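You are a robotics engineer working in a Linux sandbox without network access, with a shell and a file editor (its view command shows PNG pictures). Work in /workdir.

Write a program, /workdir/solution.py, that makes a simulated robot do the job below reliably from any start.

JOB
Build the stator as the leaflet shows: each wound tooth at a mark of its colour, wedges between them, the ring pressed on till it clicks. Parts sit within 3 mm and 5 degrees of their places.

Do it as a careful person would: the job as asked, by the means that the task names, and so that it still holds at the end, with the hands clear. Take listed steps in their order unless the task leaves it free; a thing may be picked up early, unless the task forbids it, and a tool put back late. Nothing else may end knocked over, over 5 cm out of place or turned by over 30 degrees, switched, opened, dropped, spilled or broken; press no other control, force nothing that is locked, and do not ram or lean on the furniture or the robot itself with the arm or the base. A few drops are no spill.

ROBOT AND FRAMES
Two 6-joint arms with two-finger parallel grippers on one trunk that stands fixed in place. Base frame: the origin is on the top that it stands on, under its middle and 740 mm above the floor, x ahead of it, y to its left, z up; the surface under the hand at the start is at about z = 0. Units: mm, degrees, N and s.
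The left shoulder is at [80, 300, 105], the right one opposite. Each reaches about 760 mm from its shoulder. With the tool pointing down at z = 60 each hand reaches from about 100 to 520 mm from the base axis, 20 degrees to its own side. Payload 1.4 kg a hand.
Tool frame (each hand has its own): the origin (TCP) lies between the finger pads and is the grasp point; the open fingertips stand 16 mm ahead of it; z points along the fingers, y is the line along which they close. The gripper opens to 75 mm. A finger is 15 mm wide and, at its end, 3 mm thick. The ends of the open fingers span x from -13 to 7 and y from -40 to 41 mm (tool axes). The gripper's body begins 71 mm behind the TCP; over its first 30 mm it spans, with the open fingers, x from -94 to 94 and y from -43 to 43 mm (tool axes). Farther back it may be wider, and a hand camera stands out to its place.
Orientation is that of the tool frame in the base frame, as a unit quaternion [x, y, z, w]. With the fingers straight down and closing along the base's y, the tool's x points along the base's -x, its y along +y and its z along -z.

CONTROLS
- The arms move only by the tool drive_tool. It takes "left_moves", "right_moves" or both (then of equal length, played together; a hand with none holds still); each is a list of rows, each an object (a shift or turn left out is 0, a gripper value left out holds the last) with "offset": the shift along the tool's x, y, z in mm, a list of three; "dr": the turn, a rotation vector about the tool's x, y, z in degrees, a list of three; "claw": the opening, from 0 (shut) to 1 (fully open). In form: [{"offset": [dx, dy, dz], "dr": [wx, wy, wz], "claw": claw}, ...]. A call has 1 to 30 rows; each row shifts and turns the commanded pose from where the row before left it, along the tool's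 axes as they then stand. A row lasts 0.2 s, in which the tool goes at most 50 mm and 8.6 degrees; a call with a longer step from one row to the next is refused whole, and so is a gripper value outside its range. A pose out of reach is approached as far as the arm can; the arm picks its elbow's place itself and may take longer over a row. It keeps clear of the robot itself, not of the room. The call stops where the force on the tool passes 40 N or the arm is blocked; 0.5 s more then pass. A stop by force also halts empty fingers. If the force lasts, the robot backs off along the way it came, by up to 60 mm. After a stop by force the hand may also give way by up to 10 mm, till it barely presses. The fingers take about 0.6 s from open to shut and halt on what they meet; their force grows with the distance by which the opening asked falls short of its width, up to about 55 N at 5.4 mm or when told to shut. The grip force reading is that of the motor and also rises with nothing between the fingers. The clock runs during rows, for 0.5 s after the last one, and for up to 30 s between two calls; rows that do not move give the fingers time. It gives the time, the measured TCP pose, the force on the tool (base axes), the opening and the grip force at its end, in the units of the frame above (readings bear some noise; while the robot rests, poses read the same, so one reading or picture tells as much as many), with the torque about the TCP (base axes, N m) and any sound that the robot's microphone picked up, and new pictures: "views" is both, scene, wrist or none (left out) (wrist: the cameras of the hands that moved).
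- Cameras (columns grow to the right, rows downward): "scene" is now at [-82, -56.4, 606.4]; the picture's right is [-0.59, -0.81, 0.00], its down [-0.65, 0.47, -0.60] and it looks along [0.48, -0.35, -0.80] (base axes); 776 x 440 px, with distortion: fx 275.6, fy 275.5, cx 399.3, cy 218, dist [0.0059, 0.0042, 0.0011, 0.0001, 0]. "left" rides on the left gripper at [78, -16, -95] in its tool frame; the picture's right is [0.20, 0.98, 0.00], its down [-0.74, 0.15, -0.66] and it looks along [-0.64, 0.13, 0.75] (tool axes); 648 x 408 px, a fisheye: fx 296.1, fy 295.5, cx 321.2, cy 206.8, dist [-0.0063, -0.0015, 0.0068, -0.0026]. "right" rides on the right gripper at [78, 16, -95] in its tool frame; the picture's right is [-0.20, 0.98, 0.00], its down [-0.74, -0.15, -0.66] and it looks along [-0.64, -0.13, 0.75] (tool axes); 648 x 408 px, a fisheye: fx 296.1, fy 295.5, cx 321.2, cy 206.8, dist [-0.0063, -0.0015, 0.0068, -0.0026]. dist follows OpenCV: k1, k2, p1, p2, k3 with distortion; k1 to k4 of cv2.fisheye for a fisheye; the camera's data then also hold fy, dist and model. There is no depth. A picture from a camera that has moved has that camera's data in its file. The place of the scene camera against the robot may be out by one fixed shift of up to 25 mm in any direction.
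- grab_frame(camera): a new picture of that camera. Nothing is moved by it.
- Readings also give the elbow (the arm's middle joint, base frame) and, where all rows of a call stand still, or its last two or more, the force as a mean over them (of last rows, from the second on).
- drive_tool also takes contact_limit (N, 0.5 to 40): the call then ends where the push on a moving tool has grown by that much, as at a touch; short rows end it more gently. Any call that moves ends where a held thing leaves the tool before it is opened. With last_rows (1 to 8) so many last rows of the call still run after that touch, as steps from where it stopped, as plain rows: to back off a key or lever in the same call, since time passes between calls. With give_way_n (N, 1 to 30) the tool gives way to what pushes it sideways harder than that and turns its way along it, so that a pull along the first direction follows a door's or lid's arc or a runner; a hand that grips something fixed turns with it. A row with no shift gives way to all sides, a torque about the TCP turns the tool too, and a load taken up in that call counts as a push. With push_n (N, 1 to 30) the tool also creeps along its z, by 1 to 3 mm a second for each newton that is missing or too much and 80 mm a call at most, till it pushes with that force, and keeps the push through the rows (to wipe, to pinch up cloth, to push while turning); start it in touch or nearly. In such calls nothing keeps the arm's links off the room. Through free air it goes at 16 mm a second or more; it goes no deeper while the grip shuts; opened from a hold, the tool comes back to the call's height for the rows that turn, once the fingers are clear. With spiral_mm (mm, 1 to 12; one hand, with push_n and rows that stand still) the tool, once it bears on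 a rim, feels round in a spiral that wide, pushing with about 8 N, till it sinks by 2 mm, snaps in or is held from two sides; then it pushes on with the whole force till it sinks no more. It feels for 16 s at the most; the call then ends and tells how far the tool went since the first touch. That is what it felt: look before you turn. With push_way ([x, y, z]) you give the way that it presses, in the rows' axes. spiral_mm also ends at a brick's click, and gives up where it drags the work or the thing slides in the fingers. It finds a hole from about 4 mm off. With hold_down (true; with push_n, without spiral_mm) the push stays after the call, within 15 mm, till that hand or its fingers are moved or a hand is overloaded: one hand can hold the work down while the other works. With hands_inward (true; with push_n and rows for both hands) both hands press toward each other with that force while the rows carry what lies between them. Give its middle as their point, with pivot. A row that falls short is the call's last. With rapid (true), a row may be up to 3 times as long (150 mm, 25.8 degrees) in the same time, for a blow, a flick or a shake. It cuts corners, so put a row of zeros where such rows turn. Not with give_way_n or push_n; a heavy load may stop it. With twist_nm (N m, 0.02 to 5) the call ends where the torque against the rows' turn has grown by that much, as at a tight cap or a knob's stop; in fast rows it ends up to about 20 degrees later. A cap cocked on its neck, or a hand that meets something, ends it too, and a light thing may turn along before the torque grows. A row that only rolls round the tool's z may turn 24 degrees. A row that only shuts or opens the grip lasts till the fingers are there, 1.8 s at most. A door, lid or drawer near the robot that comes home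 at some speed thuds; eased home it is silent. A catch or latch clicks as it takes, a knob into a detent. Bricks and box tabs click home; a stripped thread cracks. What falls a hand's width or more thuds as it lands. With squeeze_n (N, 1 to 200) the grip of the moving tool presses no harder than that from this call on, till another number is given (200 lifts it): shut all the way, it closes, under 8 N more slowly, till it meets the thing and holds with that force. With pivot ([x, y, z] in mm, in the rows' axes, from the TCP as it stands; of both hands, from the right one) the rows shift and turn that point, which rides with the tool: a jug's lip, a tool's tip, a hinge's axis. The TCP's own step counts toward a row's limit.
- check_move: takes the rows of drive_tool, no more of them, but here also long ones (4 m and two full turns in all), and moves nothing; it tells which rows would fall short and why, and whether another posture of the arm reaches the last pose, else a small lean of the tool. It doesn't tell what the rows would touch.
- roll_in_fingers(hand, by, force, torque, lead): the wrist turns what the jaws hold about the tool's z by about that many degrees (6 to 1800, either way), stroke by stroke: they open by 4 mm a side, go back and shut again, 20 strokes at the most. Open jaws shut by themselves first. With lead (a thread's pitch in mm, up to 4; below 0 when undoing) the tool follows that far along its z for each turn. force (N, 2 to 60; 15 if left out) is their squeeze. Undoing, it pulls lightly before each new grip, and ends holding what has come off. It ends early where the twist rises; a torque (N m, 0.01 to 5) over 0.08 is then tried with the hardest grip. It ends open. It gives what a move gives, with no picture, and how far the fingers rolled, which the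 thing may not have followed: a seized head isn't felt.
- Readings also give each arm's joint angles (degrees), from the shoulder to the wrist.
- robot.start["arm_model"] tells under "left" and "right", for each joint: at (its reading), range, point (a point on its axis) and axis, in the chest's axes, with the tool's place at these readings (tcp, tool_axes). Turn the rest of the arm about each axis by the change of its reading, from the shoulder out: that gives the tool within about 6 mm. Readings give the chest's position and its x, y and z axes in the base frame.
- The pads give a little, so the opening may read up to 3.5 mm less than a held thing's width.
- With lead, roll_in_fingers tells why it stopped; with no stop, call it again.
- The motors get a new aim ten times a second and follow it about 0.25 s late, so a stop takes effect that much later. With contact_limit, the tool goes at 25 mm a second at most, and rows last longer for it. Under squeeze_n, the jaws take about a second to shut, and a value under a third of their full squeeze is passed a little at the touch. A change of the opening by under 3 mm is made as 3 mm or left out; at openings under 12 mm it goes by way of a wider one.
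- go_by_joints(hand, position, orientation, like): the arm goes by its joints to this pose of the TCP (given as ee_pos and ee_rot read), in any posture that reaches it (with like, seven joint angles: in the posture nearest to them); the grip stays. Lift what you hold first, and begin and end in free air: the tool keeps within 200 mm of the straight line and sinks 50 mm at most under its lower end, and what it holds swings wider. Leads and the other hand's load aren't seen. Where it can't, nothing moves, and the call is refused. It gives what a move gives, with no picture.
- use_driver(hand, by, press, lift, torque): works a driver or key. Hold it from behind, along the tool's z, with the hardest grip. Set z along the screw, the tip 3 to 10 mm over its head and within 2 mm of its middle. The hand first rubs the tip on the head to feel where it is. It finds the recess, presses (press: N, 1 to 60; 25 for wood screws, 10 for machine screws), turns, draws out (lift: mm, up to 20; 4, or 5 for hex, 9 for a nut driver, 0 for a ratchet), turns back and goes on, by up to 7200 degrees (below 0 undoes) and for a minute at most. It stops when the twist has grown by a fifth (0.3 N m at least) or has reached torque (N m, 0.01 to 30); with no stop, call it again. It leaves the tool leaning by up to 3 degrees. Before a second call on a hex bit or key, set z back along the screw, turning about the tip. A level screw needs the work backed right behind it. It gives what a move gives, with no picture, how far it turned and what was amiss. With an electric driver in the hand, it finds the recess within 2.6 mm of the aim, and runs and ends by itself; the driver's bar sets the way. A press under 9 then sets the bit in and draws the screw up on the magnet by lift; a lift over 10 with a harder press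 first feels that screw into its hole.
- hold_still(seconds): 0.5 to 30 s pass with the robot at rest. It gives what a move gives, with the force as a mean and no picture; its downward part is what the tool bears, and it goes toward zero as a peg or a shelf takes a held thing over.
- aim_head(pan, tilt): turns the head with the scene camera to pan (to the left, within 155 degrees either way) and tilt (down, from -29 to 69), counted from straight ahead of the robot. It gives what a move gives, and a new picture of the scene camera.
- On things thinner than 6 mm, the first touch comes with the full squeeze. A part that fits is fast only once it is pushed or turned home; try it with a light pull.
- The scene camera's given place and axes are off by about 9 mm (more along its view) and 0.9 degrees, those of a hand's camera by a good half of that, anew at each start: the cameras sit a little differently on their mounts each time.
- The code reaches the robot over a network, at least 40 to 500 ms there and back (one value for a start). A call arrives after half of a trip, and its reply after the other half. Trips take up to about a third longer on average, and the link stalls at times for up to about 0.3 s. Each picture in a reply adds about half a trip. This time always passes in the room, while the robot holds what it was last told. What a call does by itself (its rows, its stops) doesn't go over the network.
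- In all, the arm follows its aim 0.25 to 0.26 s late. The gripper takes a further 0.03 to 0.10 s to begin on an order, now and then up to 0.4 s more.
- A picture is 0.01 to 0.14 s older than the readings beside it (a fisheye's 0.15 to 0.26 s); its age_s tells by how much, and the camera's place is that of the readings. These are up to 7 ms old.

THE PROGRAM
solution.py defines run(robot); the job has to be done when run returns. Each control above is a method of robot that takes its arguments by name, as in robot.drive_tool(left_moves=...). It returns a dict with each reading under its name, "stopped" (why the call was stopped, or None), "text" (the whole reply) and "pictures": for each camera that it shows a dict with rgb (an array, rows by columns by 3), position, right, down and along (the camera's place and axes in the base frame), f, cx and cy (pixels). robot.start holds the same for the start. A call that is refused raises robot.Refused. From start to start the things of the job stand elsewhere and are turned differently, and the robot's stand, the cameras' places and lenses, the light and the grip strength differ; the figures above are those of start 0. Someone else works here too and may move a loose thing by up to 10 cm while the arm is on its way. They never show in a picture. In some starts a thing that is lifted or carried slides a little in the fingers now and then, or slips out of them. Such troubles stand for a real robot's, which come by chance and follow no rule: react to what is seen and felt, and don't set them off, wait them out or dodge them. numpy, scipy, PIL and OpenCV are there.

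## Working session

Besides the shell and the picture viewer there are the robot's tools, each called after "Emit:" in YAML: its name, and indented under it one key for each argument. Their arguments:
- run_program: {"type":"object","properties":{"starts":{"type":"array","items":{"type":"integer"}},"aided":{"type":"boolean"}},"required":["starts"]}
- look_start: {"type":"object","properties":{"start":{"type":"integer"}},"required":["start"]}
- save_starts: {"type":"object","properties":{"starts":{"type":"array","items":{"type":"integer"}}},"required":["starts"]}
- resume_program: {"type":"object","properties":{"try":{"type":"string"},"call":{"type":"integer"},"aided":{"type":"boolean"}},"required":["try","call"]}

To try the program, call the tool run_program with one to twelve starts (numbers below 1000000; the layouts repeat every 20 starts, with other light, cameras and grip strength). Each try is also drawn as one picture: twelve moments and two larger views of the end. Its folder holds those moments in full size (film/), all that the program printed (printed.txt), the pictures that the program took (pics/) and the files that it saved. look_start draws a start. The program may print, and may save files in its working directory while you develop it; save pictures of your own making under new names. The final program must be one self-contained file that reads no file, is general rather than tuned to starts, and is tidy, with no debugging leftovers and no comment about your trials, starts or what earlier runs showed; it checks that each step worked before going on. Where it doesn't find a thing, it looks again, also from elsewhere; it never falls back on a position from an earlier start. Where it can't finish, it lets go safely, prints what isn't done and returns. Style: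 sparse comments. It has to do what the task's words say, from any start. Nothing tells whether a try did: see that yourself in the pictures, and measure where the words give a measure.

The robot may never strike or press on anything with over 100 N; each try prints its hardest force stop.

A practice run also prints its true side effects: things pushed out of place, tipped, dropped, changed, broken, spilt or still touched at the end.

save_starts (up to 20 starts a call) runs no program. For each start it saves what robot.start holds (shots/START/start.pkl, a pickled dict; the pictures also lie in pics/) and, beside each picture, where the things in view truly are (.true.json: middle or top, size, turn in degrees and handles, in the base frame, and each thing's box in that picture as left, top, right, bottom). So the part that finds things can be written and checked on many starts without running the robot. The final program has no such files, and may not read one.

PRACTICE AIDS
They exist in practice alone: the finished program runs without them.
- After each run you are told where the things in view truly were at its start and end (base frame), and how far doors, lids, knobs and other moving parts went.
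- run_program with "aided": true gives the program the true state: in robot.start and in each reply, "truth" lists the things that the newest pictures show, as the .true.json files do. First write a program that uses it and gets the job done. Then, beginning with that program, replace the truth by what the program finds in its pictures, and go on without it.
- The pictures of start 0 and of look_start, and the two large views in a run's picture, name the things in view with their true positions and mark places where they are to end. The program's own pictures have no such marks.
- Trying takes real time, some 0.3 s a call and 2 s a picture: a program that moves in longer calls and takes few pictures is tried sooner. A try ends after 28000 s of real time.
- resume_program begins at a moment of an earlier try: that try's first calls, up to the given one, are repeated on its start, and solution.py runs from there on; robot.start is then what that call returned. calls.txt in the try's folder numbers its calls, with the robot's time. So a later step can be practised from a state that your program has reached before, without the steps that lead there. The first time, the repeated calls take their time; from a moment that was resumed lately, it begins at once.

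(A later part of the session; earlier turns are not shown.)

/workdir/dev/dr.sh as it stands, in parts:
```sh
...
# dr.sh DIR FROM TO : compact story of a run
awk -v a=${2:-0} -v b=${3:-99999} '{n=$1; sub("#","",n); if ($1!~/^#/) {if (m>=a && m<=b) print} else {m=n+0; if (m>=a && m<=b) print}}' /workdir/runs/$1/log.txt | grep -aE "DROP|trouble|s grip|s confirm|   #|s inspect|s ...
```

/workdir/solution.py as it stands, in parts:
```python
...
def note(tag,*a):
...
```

Emit:
run_program:
  starts: [421,427,432,438]
  aided: true

```text
start 421: the program ran to its end; ended at 388 s after 216 calls; force stops 0; side effects: none; picture: runs/070_start421/film.png
truly, at the start (base frame, mm): red wound tooth middle [414.0, 222.0, 34.0], turned 6.0 degrees; yellow wound tooth middle [170.0, 260.0, 34.0], turned -17.0 degrees; blue wound tooth middle [426.0, 302.0, 34.0], turned -77.0 degrees; red wound tooth middle [250.0, 330.0, 34.0], turned -7.0 degrees; yellow wound tooth middle [214.0, 399.0, 34.0], turned 91.0 degrees; blue wound tooth middle [304.0, 424.0, 34.0], turned 15.0 degrees; red wound tooth middle [225.0, 148.0, 34.0], turned -35.0 degrees; yellow wound tooth middle [331.0, 306.0, 34.0], turned 4.0 degrees; blue wound tooth middle [309.0, 246.0, 34.0], turned -16.0 degrees; cream spacer wedge middle [210.0, -119.0, 45.0], turned -84.0 degrees; cream spacer wedge middle [215.0, -171.0, 45.0], turned -84.0 degrees; cream spacer wedge middle [220.0, -223.0, 45.0], turned -84.0 degrees; cream spacer wedge middle [250.0, -115.0, 45.0], turned -84.0 degrees; cream spacer wedge middle [255.0, -167.0, 45.0], turned -84.0 degrees; cream spacer wedge middle [260.0, -219.0, 45.0], turned -84.0 degrees; cream spacer wedge middle [289.0, -111.0,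 45.0], turned -84.0 degrees
truly, at the end (base frame, mm): red wound tooth middle [383.0, -11.0, 42.0], turned -56.0 degrees; yellow wound tooth middle [170.0, 260.0, 34.0], turned -17.0 degrees; blue wound tooth middle [426.0, 302.0, 34.0], turned -77.0 degrees; red wound tooth middle [297.0, 40.0, 42.0], turned -180.0 degrees; yellow wound tooth middle [214.0, 399.0, 34.0], turned 91.0 degrees; blue wound tooth middle [304.0, 424.0, 34.0], turned 15.0 degrees; red wound tooth middle [385.0, 90.0, 42.0], turned 64.0 degrees; yellow wound tooth middle [331.0, 306.0, 34.0], turned 4.0 degrees; blue wound tooth middle [309.0, 246.0, 34.0], turned -16.0 degrees; cream spacer wedge middle [210.0, -119.0, 45.0], turned -84.0 degrees; cream spacer wedge middle [215.0, -171.0, 45.0], turned -84.0 degrees; cream spacer wedge middle [220.0, -223.0, 45.0], turned -84.0 degrees; cream spacer wedge middle [250.0, -115.0, 45.0], turned -84.0 degrees; cream spacer wedge middle [255.0, -167.0, 45.0], turned -84.0 degrees; cream spacer wedge middle [260.0, -219.0, 45.0], turned -84.0 degrees; cream spacer wedge middle [289.0, -111.0, 45.0], turned -84.0 degrees

start 427: the program ran to its end; ended at 407 s after 201 calls; force stops 0; side effects: none; picture: runs/070_start427/film.png
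truly, at the start (base frame, mm): red wound tooth middle [273.0, 352.0, 34.0], turned -117.0 degrees; yellow wound tooth middle [192.0, 467.0, 34.0], turned 0.0 degrees; blue wound tooth middle [422.0, 486.0, 34.0], turned -9.0 degrees; red wound tooth middle [214.0, 531.0, 34.0], turned -13.0 degrees; yellow wound tooth middle [351.0, 626.0, 34.0], turned -4.0 degrees; blue wound tooth middle [478.0, 612.0, 34.0], turned -9.0 degrees; red wound tooth middle [151.0, 405.0, 34.0], turned 22.0 degrees; yellow wound tooth middle [319.0, 502.0, 34.0], turned 6.0 degrees; blue wound tooth middle [325.0, 428.0, 34.0], turned 24.0 degrees; cream spacer wedge middle [97.0, 43.0, 45.0], turned -58.0 degrees; cream spacer wedge middle [125.0, -2.0, 45.0], turned -58.0 degrees; cream spacer wedge middle [152.0, -46.0, 45.0], turned -58.0 degrees; cream spacer wedge middle [131.0, 64.0, 45.0], turned -58.0 degrees; cream spacer wedge middle [159.0, 20.0, 45.0], turned -58.0 degrees; cream spacer wedge middle [186.0, -24.0, 45.0], turned -58.0 degrees; cream spacer wedge middle [165.0, 85.0, 45.0], turned -58.0 degrees
truly, at the end (base frame, mm): red wound tooth middle [296.0, 240.0, 42.0], turned 179.0 degrees; yellow wound tooth middle [192.0, 467.0, 34.0], turned 0.0 degrees; blue wound tooth middle [422.0, 486.0, 34.0], turned -9.0 degrees; red wound tooth middle [385.0, 189.0, 42.0], turned -60.0 degrees; yellow wound tooth middle [351.0, 626.0, 34.0], turned -4.0 degrees; blue wound tooth middle [478.0, 612.0, 34.0], turned -9.0 degrees; red wound tooth middle [385.0, 290.0, 42.0], turned 64.0 degrees; yellow wound tooth middle [319.0, 502.0, 34.0], turned 6.0 degrees; blue wound tooth middle [325.0, 428.0, 34.0], turned 24.0 degrees; cream spacer wedge middle [97.0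, 43.0, 45.0], turned -58.0 degrees; cream spacer wedge middle [125.0, -2.0, 45.0], turned -58.0 degrees; cream spacer wedge middle [152.0, -46.0, 45.0], turned -58.0 degrees; cream spacer wedge middle [131.0, 64.0, 45.0], turned -58.0 degrees; cream spacer wedge middle [159.0, 20.0, 45.0], turned -58.0 degrees; cream spacer wedge middle [186.0, -24.0, 45.0], turned -58.0 degrees; cream spacer wedge middle [165.0, 85.0, 45.0], turned -58.0 degrees

start 432: the program ran to its end; ended at 233 s after 120 calls; force stops 0; side effects: none; picture: runs/070_start432/film.png
truly, at the start (base frame, mm): red wound tooth middle [405.0, 362.0, 34.0], turned 13.0 degrees; yellow wound tooth middle [131.0, 481.0, 34.0], turned 6.0 degrees; blue wound tooth middle [393.0, 495.0, 34.0], turned 7.0 degrees; red wound tooth middle [197.0, 477.0, 34.0], turned 13.0 degrees; yellow wound tooth middle [206.0, 569.0, 34.0], turned -13.0 degrees; blue wound tooth middle [392.0, 568.0, 34.0], turned 2.0 degrees; red wound tooth middle [212.0, 406.0, 34.0], turned 31.0 degrees; yellow wound tooth middle [320.0, 532.0, 34.0], turned -20.0 degrees; blue wound tooth middle [280.0, 442.0, 34.0], turned -35.0 degrees; cream spacer wedge middle [88.0, 87.0, 45.0], turned -72.0 degrees; cream spacer wedge middle [104.0, 38.0, 45.0], turned -72.0 degrees; cream spacer wedge middle [120.0, -12.0, 45.0], turned -72.0 degrees; cream spacer wedge middle [126.0, 99.0, 45.0], turned -72.0 degrees; cream spacer wedge middle [142.0, 50.0, 45.0], turned -72.0 degrees; cream spacer wedge middle [158.0, 0.0, 45.0], turned -72.0 degrees; cream spacer wedge middle [164.0, 112.0, 45.0], turned -72.0 degrees
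truly, at the end (base frame, mm): red wound tooth middle [385.0, 189.0, 42.0], turned -61.0 degrees; yellow wound tooth middle [131.0, 481.0, 34.0], turned 6.0 degrees; blue wound tooth middle [393.0, 495.0, 34.0], turned 7.0 degrees; red wound tooth middle [296.0, 239.0, 42.0], turned 178.0 degrees; yellow wound tooth middle [206.0, 569.0, 34.0], turned -13.0 degrees; blue wound tooth middle [392.0, 568.0, 34.0], turned 2.0 degrees; red wound tooth middle [384.0, 291.0, 42.0], turned 57.0 degrees; yellow wound tooth middle [320.0, 532.0, 34.0], turned -20.0 degrees; blue wound tooth middle [280.0, 442.0, 34.0], turned -35.0 degrees; cream spacer wedge middle [88.0, 87.0, 45.0], turned -72.0 degrees; cream spacer wedge middle [104.0, 38.0, 45.0], turned -72.0 degrees; cream spacer wedge middle [120.0, -12.0, 45.0], turned -72.0 degrees; cream spacer wedge middle [126.0, 99.0, 45.0], turned -72.0 degrees; cream spacer wedge middle [142.0, 50.0, 45.0], turned -72.0 degrees; cream spacer wedge middle [158.0, 0.0, 45.0], turned -72.0 degrees; cream spacer wedge middle [164.0, 112.0, 45.0], turned -72.0 degrees

start 438: the program ran to its end; ended at 342 s after 202 calls; force stops 0; side effects: none; picture: runs/070_start438/film.png
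truly, at the start (base frame, mm): red wound tooth middle [391.0, 89.0, 34.0], turned 73.0 degrees; yellow wound tooth middle [126.0, -103.0, 34.0], turned 73.0 degrees; blue wound tooth middle [344.0, 11.0, 34.0], turned 33.0 degrees; red wound tooth middle [162.0, -42.0, 34.0], turned 72.0 degrees; yellow wound tooth middle [130.0, 24.0, 34.0], turned 35.0 degrees; blue wound tooth middle [151.0, 105.0, 34.0], turned 141.0 degrees; red wound tooth middle [235.0, -123.0, 34.0], turned 42.0 degrees; yellow wound tooth middle [209.0, 12.0, 34.0], turned 65.0 degrees; blue wound tooth middle [280.0, -16.0, 34.0], turned 49.0 degrees; cream spacer wedge middle [347.0, -355.0, 45.0], turned -73.0 degrees; cream spacer wedge middle [363.0, -404.0, 45.0], turned -73.0 degrees; cream spacer wedge middle [378.0, -454.0, 45.0], turned -73.0 degrees; cream spacer wedge middle [386.0, -343.0, 45.0], turned -73.0 degrees; cream spacer wedge middle [401.0, -392.0, 45.0], turned -73.0 degrees; cream spacer wedge middle [417.0, -442.0, 45.0], turned -73.0 degrees; cream spacer wedge middle [424.0, -331.0, 45.0], turned -73.0 degrees
truly, at the end (base frame, mm): red wound tooth middle [394.0, -186.0, 42.0], turned -135.0 degrees; yellow wound tooth middle [488.0, -120.0, 42.0], turned 26.0 degrees; blue wound tooth middle [344.0, 11.0, 34.0], turned 33.0 degrees; red wound tooth middle [491.0, -160.0, 42.0], turned -15.0 degrees; yellow wound tooth middle [430.0, -203.0, 42.0], turned -97.0 degrees; blue wound tooth middle [151.0, 105.0, 34.0], turned 141.0 degrees; red wound tooth middle [419.0, -88.0, 42.0], turned 105.0 degrees; yellow wound tooth middle [387.0, -111.0, 42.0], turned 145.0 degrees; blue wound tooth middle [280.0, -16.0, 34.0], turned 49.0 degrees; cream spacer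 wedge middle [347.0, -355.0, 45.0], turned -73.0 degrees; cream spacer wedge middle [363.0, -404.0, 45.0], turned -73.0 degrees; cream spacer wedge middle [378.0, -454.0, 45.0], turned -73.0 degrees; cream spacer wedge middle [386.0, -343.0, 45.0], turned -73.0 degrees; cream spacer wedge middle [401.0, -392.0, 45.0], turned -73.0 degrees; cream spacer wedge middle [417.0, -442.0, 45.0], turned -73.0 degrees; cream spacer wedge middle [424.0, -331.0, 45.0], turned -73.0 degrees
```

```bash
cd /workdir; for s in 421 427 432 438; do echo "== $s"; awk '/DROP/{p=1} p' runs/070_start$s/log.txt | grep -aE "DROP|trouble|s inside|s confirm|s grip|s stand|Error|s end" | sed -E 's/^(#[0-9]+ s[0-9]+) [0-9]+s/\1/; s/\.[0-9]([] ])/\1/g' | head -24 | cut -c1-110; done
```

```text
== 421
DROP false alarm 1
#56 s6 trouble false alarm @[376 85 107]
#60 s8 inside [29 49 41] tilt 0 TRUE 
#61 s9 confirm r0 0.96 99 99 at [-0 0 -1 -0 0 -1] TRUE r nan z 42 dyaw -0 tilt 0
#69 s10 grip w 38 off [-0 0 -0]
#99 s15 confirm r-120 0.88 48 48 at [-0 0 -0 -0 0 -2] TRUE r nan z 42 dyaw -1 tilt 0
#106 s16 grip w 38 off [1 0 1]
DROP 2 at [-10 -16 149]
#111 s17 trouble dropped @[338 17 149]
#115 s19 inside [-21 -21 27] tilt 90 TRUE [-14 -15 27] 90
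#125 s25 grip w 36 off [0 3 -2]
#128 s25 stand [211 113] 90.00 0.00
#140 s26 check left hand would fall short: row 1, 2 (row 1: joint 4 at its end (1 is at the shoulder); short b
#142 s26 check left hand would fall short: row 1, 2 (row 1: joint 4 at its end (1 is at the shoulder); short b
#144 s26 check right hand would fall short: row 1, 2, 4, 5, 6, 7, 8, 9, 10, 11, 12, 13, 14, 15, 16, 17, 18, 19
#147 s26 check right hand would fall short: row 1 (row 1: joint 4 at its end (1 is at the shoulder); short by 
#148 s26 check left hand would fall short: row 1 (row 1: joint 4 at its end (1 is at the shoulder); short by 1
#149 s26 check left hand would fall short: row 1 (row 1: joint 4 at its end (1 is at the shoulder); short by 1
#159 s29 grip w 36 off [-0 0 1]
#162 s29 stand [209 36] 90.00 0.00
#178 s32 grip w 36 off [1 1 0]
#181 s32 stand [177 113] 0.00 50.00
#200 s34 grip w 38 off [2 -0 -2]
#214 s37 confirm r120 0.96 60 60 at [-0 -0 -0 -0 -0 0] TRUE r nan z 42 dyaw 2 tilt 0
== 427
DROP false alarm 1
#49 s6 trouble false alarm @[382 188 111]
#53 s8 inside  TRUE 
#55 s9 inside [31 -45 42] tilt 2 TRUE 
#56 s10 confirm r-120 0.91 89 89 at [-0 -0 0 -0 -0 -1] TRUE r nan z 42 dyaw -3 tilt 0
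#84 s12 grip w 38 off [1 0 -1]
#102 s15 confirm r0 0.93 69 69 at [-0 -0 0 -0 0 3] TRUE r nan z 42 dyaw 2 tilt 0
#110 s16 grip w 38 off [0 -0 -1]
DROP 2 at [21 15 146]
#114 s17 trouble dropped @[377 257 146]
#118 s19 inside [-23 -23 27] tilt 88 TRUE [-22 -23 27] 90
#133 s25 grip w 35 off [0 3 -3]
#136 s25 stand [228 -150] 90.00 0.00
#155 s32 trouble a finger has landed on the red tooth @[273 -132 37]
#169 s38 grip w 36 off [-0 0 -2]
#173 s38 stand [165 -139] 0.00 50.00
#186 s39 grip w 38 off [0 0 2]
#199 s42 confirm r120 0.96 79 79 at [-0 0 0 0 -0 -1] TRUE r nan z 42 dyaw -2 tilt 0
#200 s42 end filled [3, 0, 0, 0, 0] clicked False t 400 teeth in 3
== 432
DROP false alarm 1
#52 s6 trouble false alarm @[306 242 109]
#56 s8 inside [-60 -2 41] tilt 0 TRUE 
#57 s9 confirm r120 0.97 58 58 at [0 1 -1 0 0 -2] TRUE r nan z 42 dyaw -2 tilt 0
#62 s10 grip w 38 off [1 0 2]
#80 s13 confirm r-120 0.90 72 72 at [-0 0 -0 -0 -0 -1] TRUE r nan z 42 dyaw -1 tilt 0
#88 s14 grip w 38 off [-0 0 -0]
DROP 2 at [29 30 150]
#92 s15 trouble dropped @[396 267 150]
#96 s17 inside [25 28 42] tilt 1 TRUE [14 31 42] 0
#107 s18 grip w 38 off [-7 7 -2]
#118 s21 confirm r0 0.94 77 77 at [0 0 0 -0 -0 -2] TRUE r nan z 42 dyaw -3 tilt 0
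#119 s21 end filled [3, 0, 0, 0, 0] clicked False t 228 teeth in 3
== 438
DROP false alarm 3
#100 s14 trouble false alarm @[391 -182 110]
#104 s16 inside [-41 -42 41] tilt 1 TRUE 
#105 s17 confirm r120 0.93 70 70 at [-0 0 0 0 0 0] TRUE r nan z 42 dyaw -1 tilt 0
#112 s18 grip w 38 off [-0 -0 1]
#132 s23 confirm y40 0.92 70 70 at [0 -0 -0 0 -0 0] TRUE r nan z 42 dyaw 0 tilt 0
#139 s24 grip w 38 off [1 -0 -0]
DROP 4 at [16 -3 149]
#144 s25 trouble dropped @[450 -143 149]
#148 s27 inside [-18 -5 42] tilt 1 TRUE [-17 -7 42] 0
#153 s29 trouble a finger has landed on the yellow tooth @[413 -144 81]
#158 s31 inside [-18 -4 41] tilt 1 TRUE [-17 -7 42] 0
#163 s32 grip w 38 off [-1 -0 -2]
#175 s35 confirm y160 0.95 86 86 at [0 0 -0 -0 0 -2] TRUE r nan z 42 dyaw -3 tilt 0
#182 s36 grip w 38 off [0 0 1]
#200 s39 confirm y-80 0.93 84 84 at [0 -0 -1 -0 -0 0] TRUE r nan z 42 dyaw 0 tilt 0
#201 s39 end filled [3, 3, 0, 0, 0] clicked False t 335 teeth in 6
```

```bash
cd /workdir && python dev/final.py 122 && cp solution.py /tmp/solution_071.py && rm -rf /tmp/src_071 && cp -r src /tmp/src_071 && diff /tmp/solution_064.py solution.py | head -230; grep -c "note(" solution.py
```

```text
undefined set()
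unused defs set() imports set() names set()
unused attrs set()
long [] lines 2131
235,236c235,236
< RIM, RACK_TOP = 62.4, 27.7
< SLOTS = [turn('z', 40 * k) @ shift(58.2, 0, 8) for k in range(9)]
---
> FLOOR, RIM, RACK_TOP = 8, 62.4, 27.7
> SLOTS = [turn('z', 40 * k) @ shift(58.2, 0, FLOOR) for k in range(9)]
303,304c303,304
< def lying(shape, angle):
<     M = turn('y', 90) @ turn('z', -angle) @ shift(*-shape.middle)
---
> def grounded(shape, rotation):
>     M = rotation @ shift(*-shape.middle)
307a308,311
> def lying(shape, angle):
>     return grounded(shape, turn('y', 90) @ turn('z', -angle))
> 
> 
986a991,994
> def leans(M):
>     return 0.3 < abs(M[2, 2]) < 0.95
> 
> 
990c998
<     return np.r_[np.where(up, 4, 10), np.where(up, 0.05 if kind is RINGS else 12, 2)]
---
>     return np.r_[np.where(up, 4, 10), np.where(up | leans(M), 0.05 if kind is RINGS else 12, 2)]
997a1006,1009
> def in_housing(spot, others):
>     return any(shape is HOUSING and np.linalg.norm(spot[:2] - M[:2, 3]) < 70 for shape, M in others)
> 
> 
1002,1003c1014,1018
<     rests = [(0, rest) for rest in kind.rests]
<     if on_rack(spot, others, 25):
---
>     floor = FLOOR * in_housing(spot, others)
>     rests = [(floor, rest) for rest in kind.rests]
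>     if floor:  # it may lean against the wall
>         rests += [(floor, grounded(kind.shape, turn(axis, angle))) for axis in 'xy' for angle in (-33, 33)]
>     elif on_rack(spot, others, 25):
1014c1029
<             ground = level * on_rack(apply(fit.pose, kind.shape.middle), others, 10)
---
>             ground = level if on_rack(apply(fit.pose, kind.shape.middle), others, 10) else floor
1016c1031
<             inverted = 0.15 * (guess[2, 2] < -0.9)  # a bare foot looks much like a lying tooth's side
---
>             odd = 0.15 * (guess[2, 2] < -0.9 or leans(guess))  # these look much like a lying tooth
1019c1034
<             worth = share * (0.6 + 0.5 * fit.score - afloat - inverted - plain)
---
>             worth = share * (0.6 + 0.5 * fit.score - afloat - odd - plain)
1029a1045,1047
>         rays = unit(apply(inv(view.camera) @ shift(z=kind.sight), np.pad(GROUND.reshape(-1, 2), ((0, 0), (0, 1)))))
>         known = np.uint8(cast(rays, view.bodies(others))[1] == kind.shape.keys[0]).reshape(seen.shape)
>         seen = seen * (1 - cv2.dilate(known, np.ones((3, 3))))
1031,1033d1048
<             rays = unit(apply(inv(view.camera) @ shift(z=kind.sight), np.pad(GROUND.reshape(-1, 2), ((0, 0), (0, 1)))))
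<             known = np.uint8(cast(rays, view.bodies(others))[1] == CREAM).reshape(seen.shape)
<             seen = seen * (1 - cv2.dilate(known, np.ones((3, 3))))
1090c1105
<         """Whether a part that stands so against it is too far off. A tooth can only be too high."""
---
>         """Whether a part that stands so against it is too far off. A tooth has no play in its slot."""
1092c1107,1113
<         return max(np.linalg.norm(miss), 0.6 * tilt(error)) > window if self.kind is WEDGES else miss[2] > window
---
>         if self.kind is WEDGES:
>             return max(np.linalg.norm(miss), 0.6 * tilt(error)) > window
>         return miss[2] > window or self.missed(error)
> 
>     def missed(self, error):
>         """Whether a part that stands so against it is beside it altogether."""
>         return np.hypot(*moved(error, self.kind.shape.middle)[:2]) > (14 if self.kind is WEDGES else 9)
1132c1153
<     upright, lies = part.kind.upright(part.pose), abs(part.pose[2, 2]) < 0.9
---
>     upright, lies = part.kind.upright(part.pose, 0.7), abs(part.pose[2, 2]) < 0.7
1188c1209,1210
<             cost = lean / 2 + max(0, lean - 4) ** 2 / 1.5 + strain(arm.solve(leant)) + crowding(arm, leant)
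---
>             cost = (lean / 2 + max(0, lean - 4) ** 2 / 1.5 + strain(arm.solve(leant)) + crowding(arm, leant)
>                     + max(0, np.linalg.norm(tool[:2, 3] - arm.base[:2]) - 470) / 4)
1228c1250
<           for x, z, angle in itertools.product((0, -8, 8), range(0, 57, 7), (0, -8, 8, -18, 18, -30))]
---
>           for x, z, angle in itertools.product((0, -8, 8, -19), range(0, 57, 7), (0, -8, 8, -18, 18, -30))]
1247c1269
<         self.steps.append([Seat(WEDGES, turn('z', 20 + 40 * k) @ shift(57.2, 0, 8)) for k in range(9)])
---
>         self.steps.append([Seat(WEDGES, turn('z', 20 + 40 * k) @ shift(57.2, 0, FLOOR)) for k in range(9)])
1354a1377,1379
>     def fallen_in(self, part):
>         return in_housing(part.middle, self.fixed())
> 
1382c1407,1428
<         self.search(kind)
---
>         if not (self.mishaps and kind in self.missing() and kind is not RINGS and self.look_inside(kind)):
>             self.search(kind)
> 
>     def look_inside(self, kind):
>         """Whether a part has newly turned up in the housing, be it fallen in or in a seat."""
>         middle, others = apply(self.housing, (0, 0, 30)), self.fixed()
>         arm = self.use(self.nearest(middle))
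>         for roll in (-80, 80, 0):
>             arm.travel(self.viewpoint(arm, middle, roll, 100), 75)
>             view = arm.look()
>             strays = [part for part in find_loose(view, [kind], disc(middle, 66), others)
>                       if self.fallen_in(part) and room(part.middle[None], others) > 3]
>             for part in strays:
>                 for seat in empty(itertools.chain(*self.steps)):
>                     spot = apply(self.housing @ seat.pose, kind.shape.middle)
>                     if seat.kind is kind and kind.upright(part.pose) and np.linalg.norm(part.middle - spot) < 8:
>                         seat.filled, self.reviewed = True, False
>                         self.confirm(arm, seat)
>                         return True
>                 self.add(part)
>                 return len(self.failures(part)) < 3
>         return False
1476c1522,1523
<         costs = np.array([self.direct(part, seats) + 25 * len(self.failures(part)) for part in parts])
---
>         costs = np.array([self.direct(part, seats) + 25 * len(self.failures(part)) - 60 * self.fallen_in(part)
>                           for part in parts])
1716c1763
<         return error, sharp or seat.kind is not WEDGES or error[2, 3] > 8
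---
>         return error, sharp or error[2, 3] > 8 or not (seat.kind is WEDGES or seat.missed(error))
1726c1773,1775
<             if error is None:
---
>             if error is not None and moved(error, seat.kind.crown)[2] > 2.5:
>                 self.push_down(arm, housing, seat, error)
>             elif error is None or seat.missed(error):
1729c1778
<             if moved(error, seat.kind.crown)[2] < 2.5:
---
>             else:
1731d1779
<             self.push_down(arm, housing, seat, error)
1768c1816
<         if error is None:
---
>         if error is None or seat.missed(error):
1910a1959,1960
>             if any(seat.filled for seat in seats):
>                 return None
1912c1962
<         hemmed = len(self.failures(part)) % 3 == 2 and part.pocket is None and part.kind is not RINGS
---
>         movable = part.pocket is None and part.kind is not RINGS and not self.fallen_in(part)
1914c1964
<         if hemmed:
---
>         if movable and len(self.failures(part)) % 3 == 0:
1998c2048
<         return depth > 9 and abs(outward) < 5 and abs(aside) < 9
---
>         return depth > 9 and abs(outward) < 5 and abs(aside) < 9 and tilt(self.arm.pose @ self.arm.hold) < 9
0
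```

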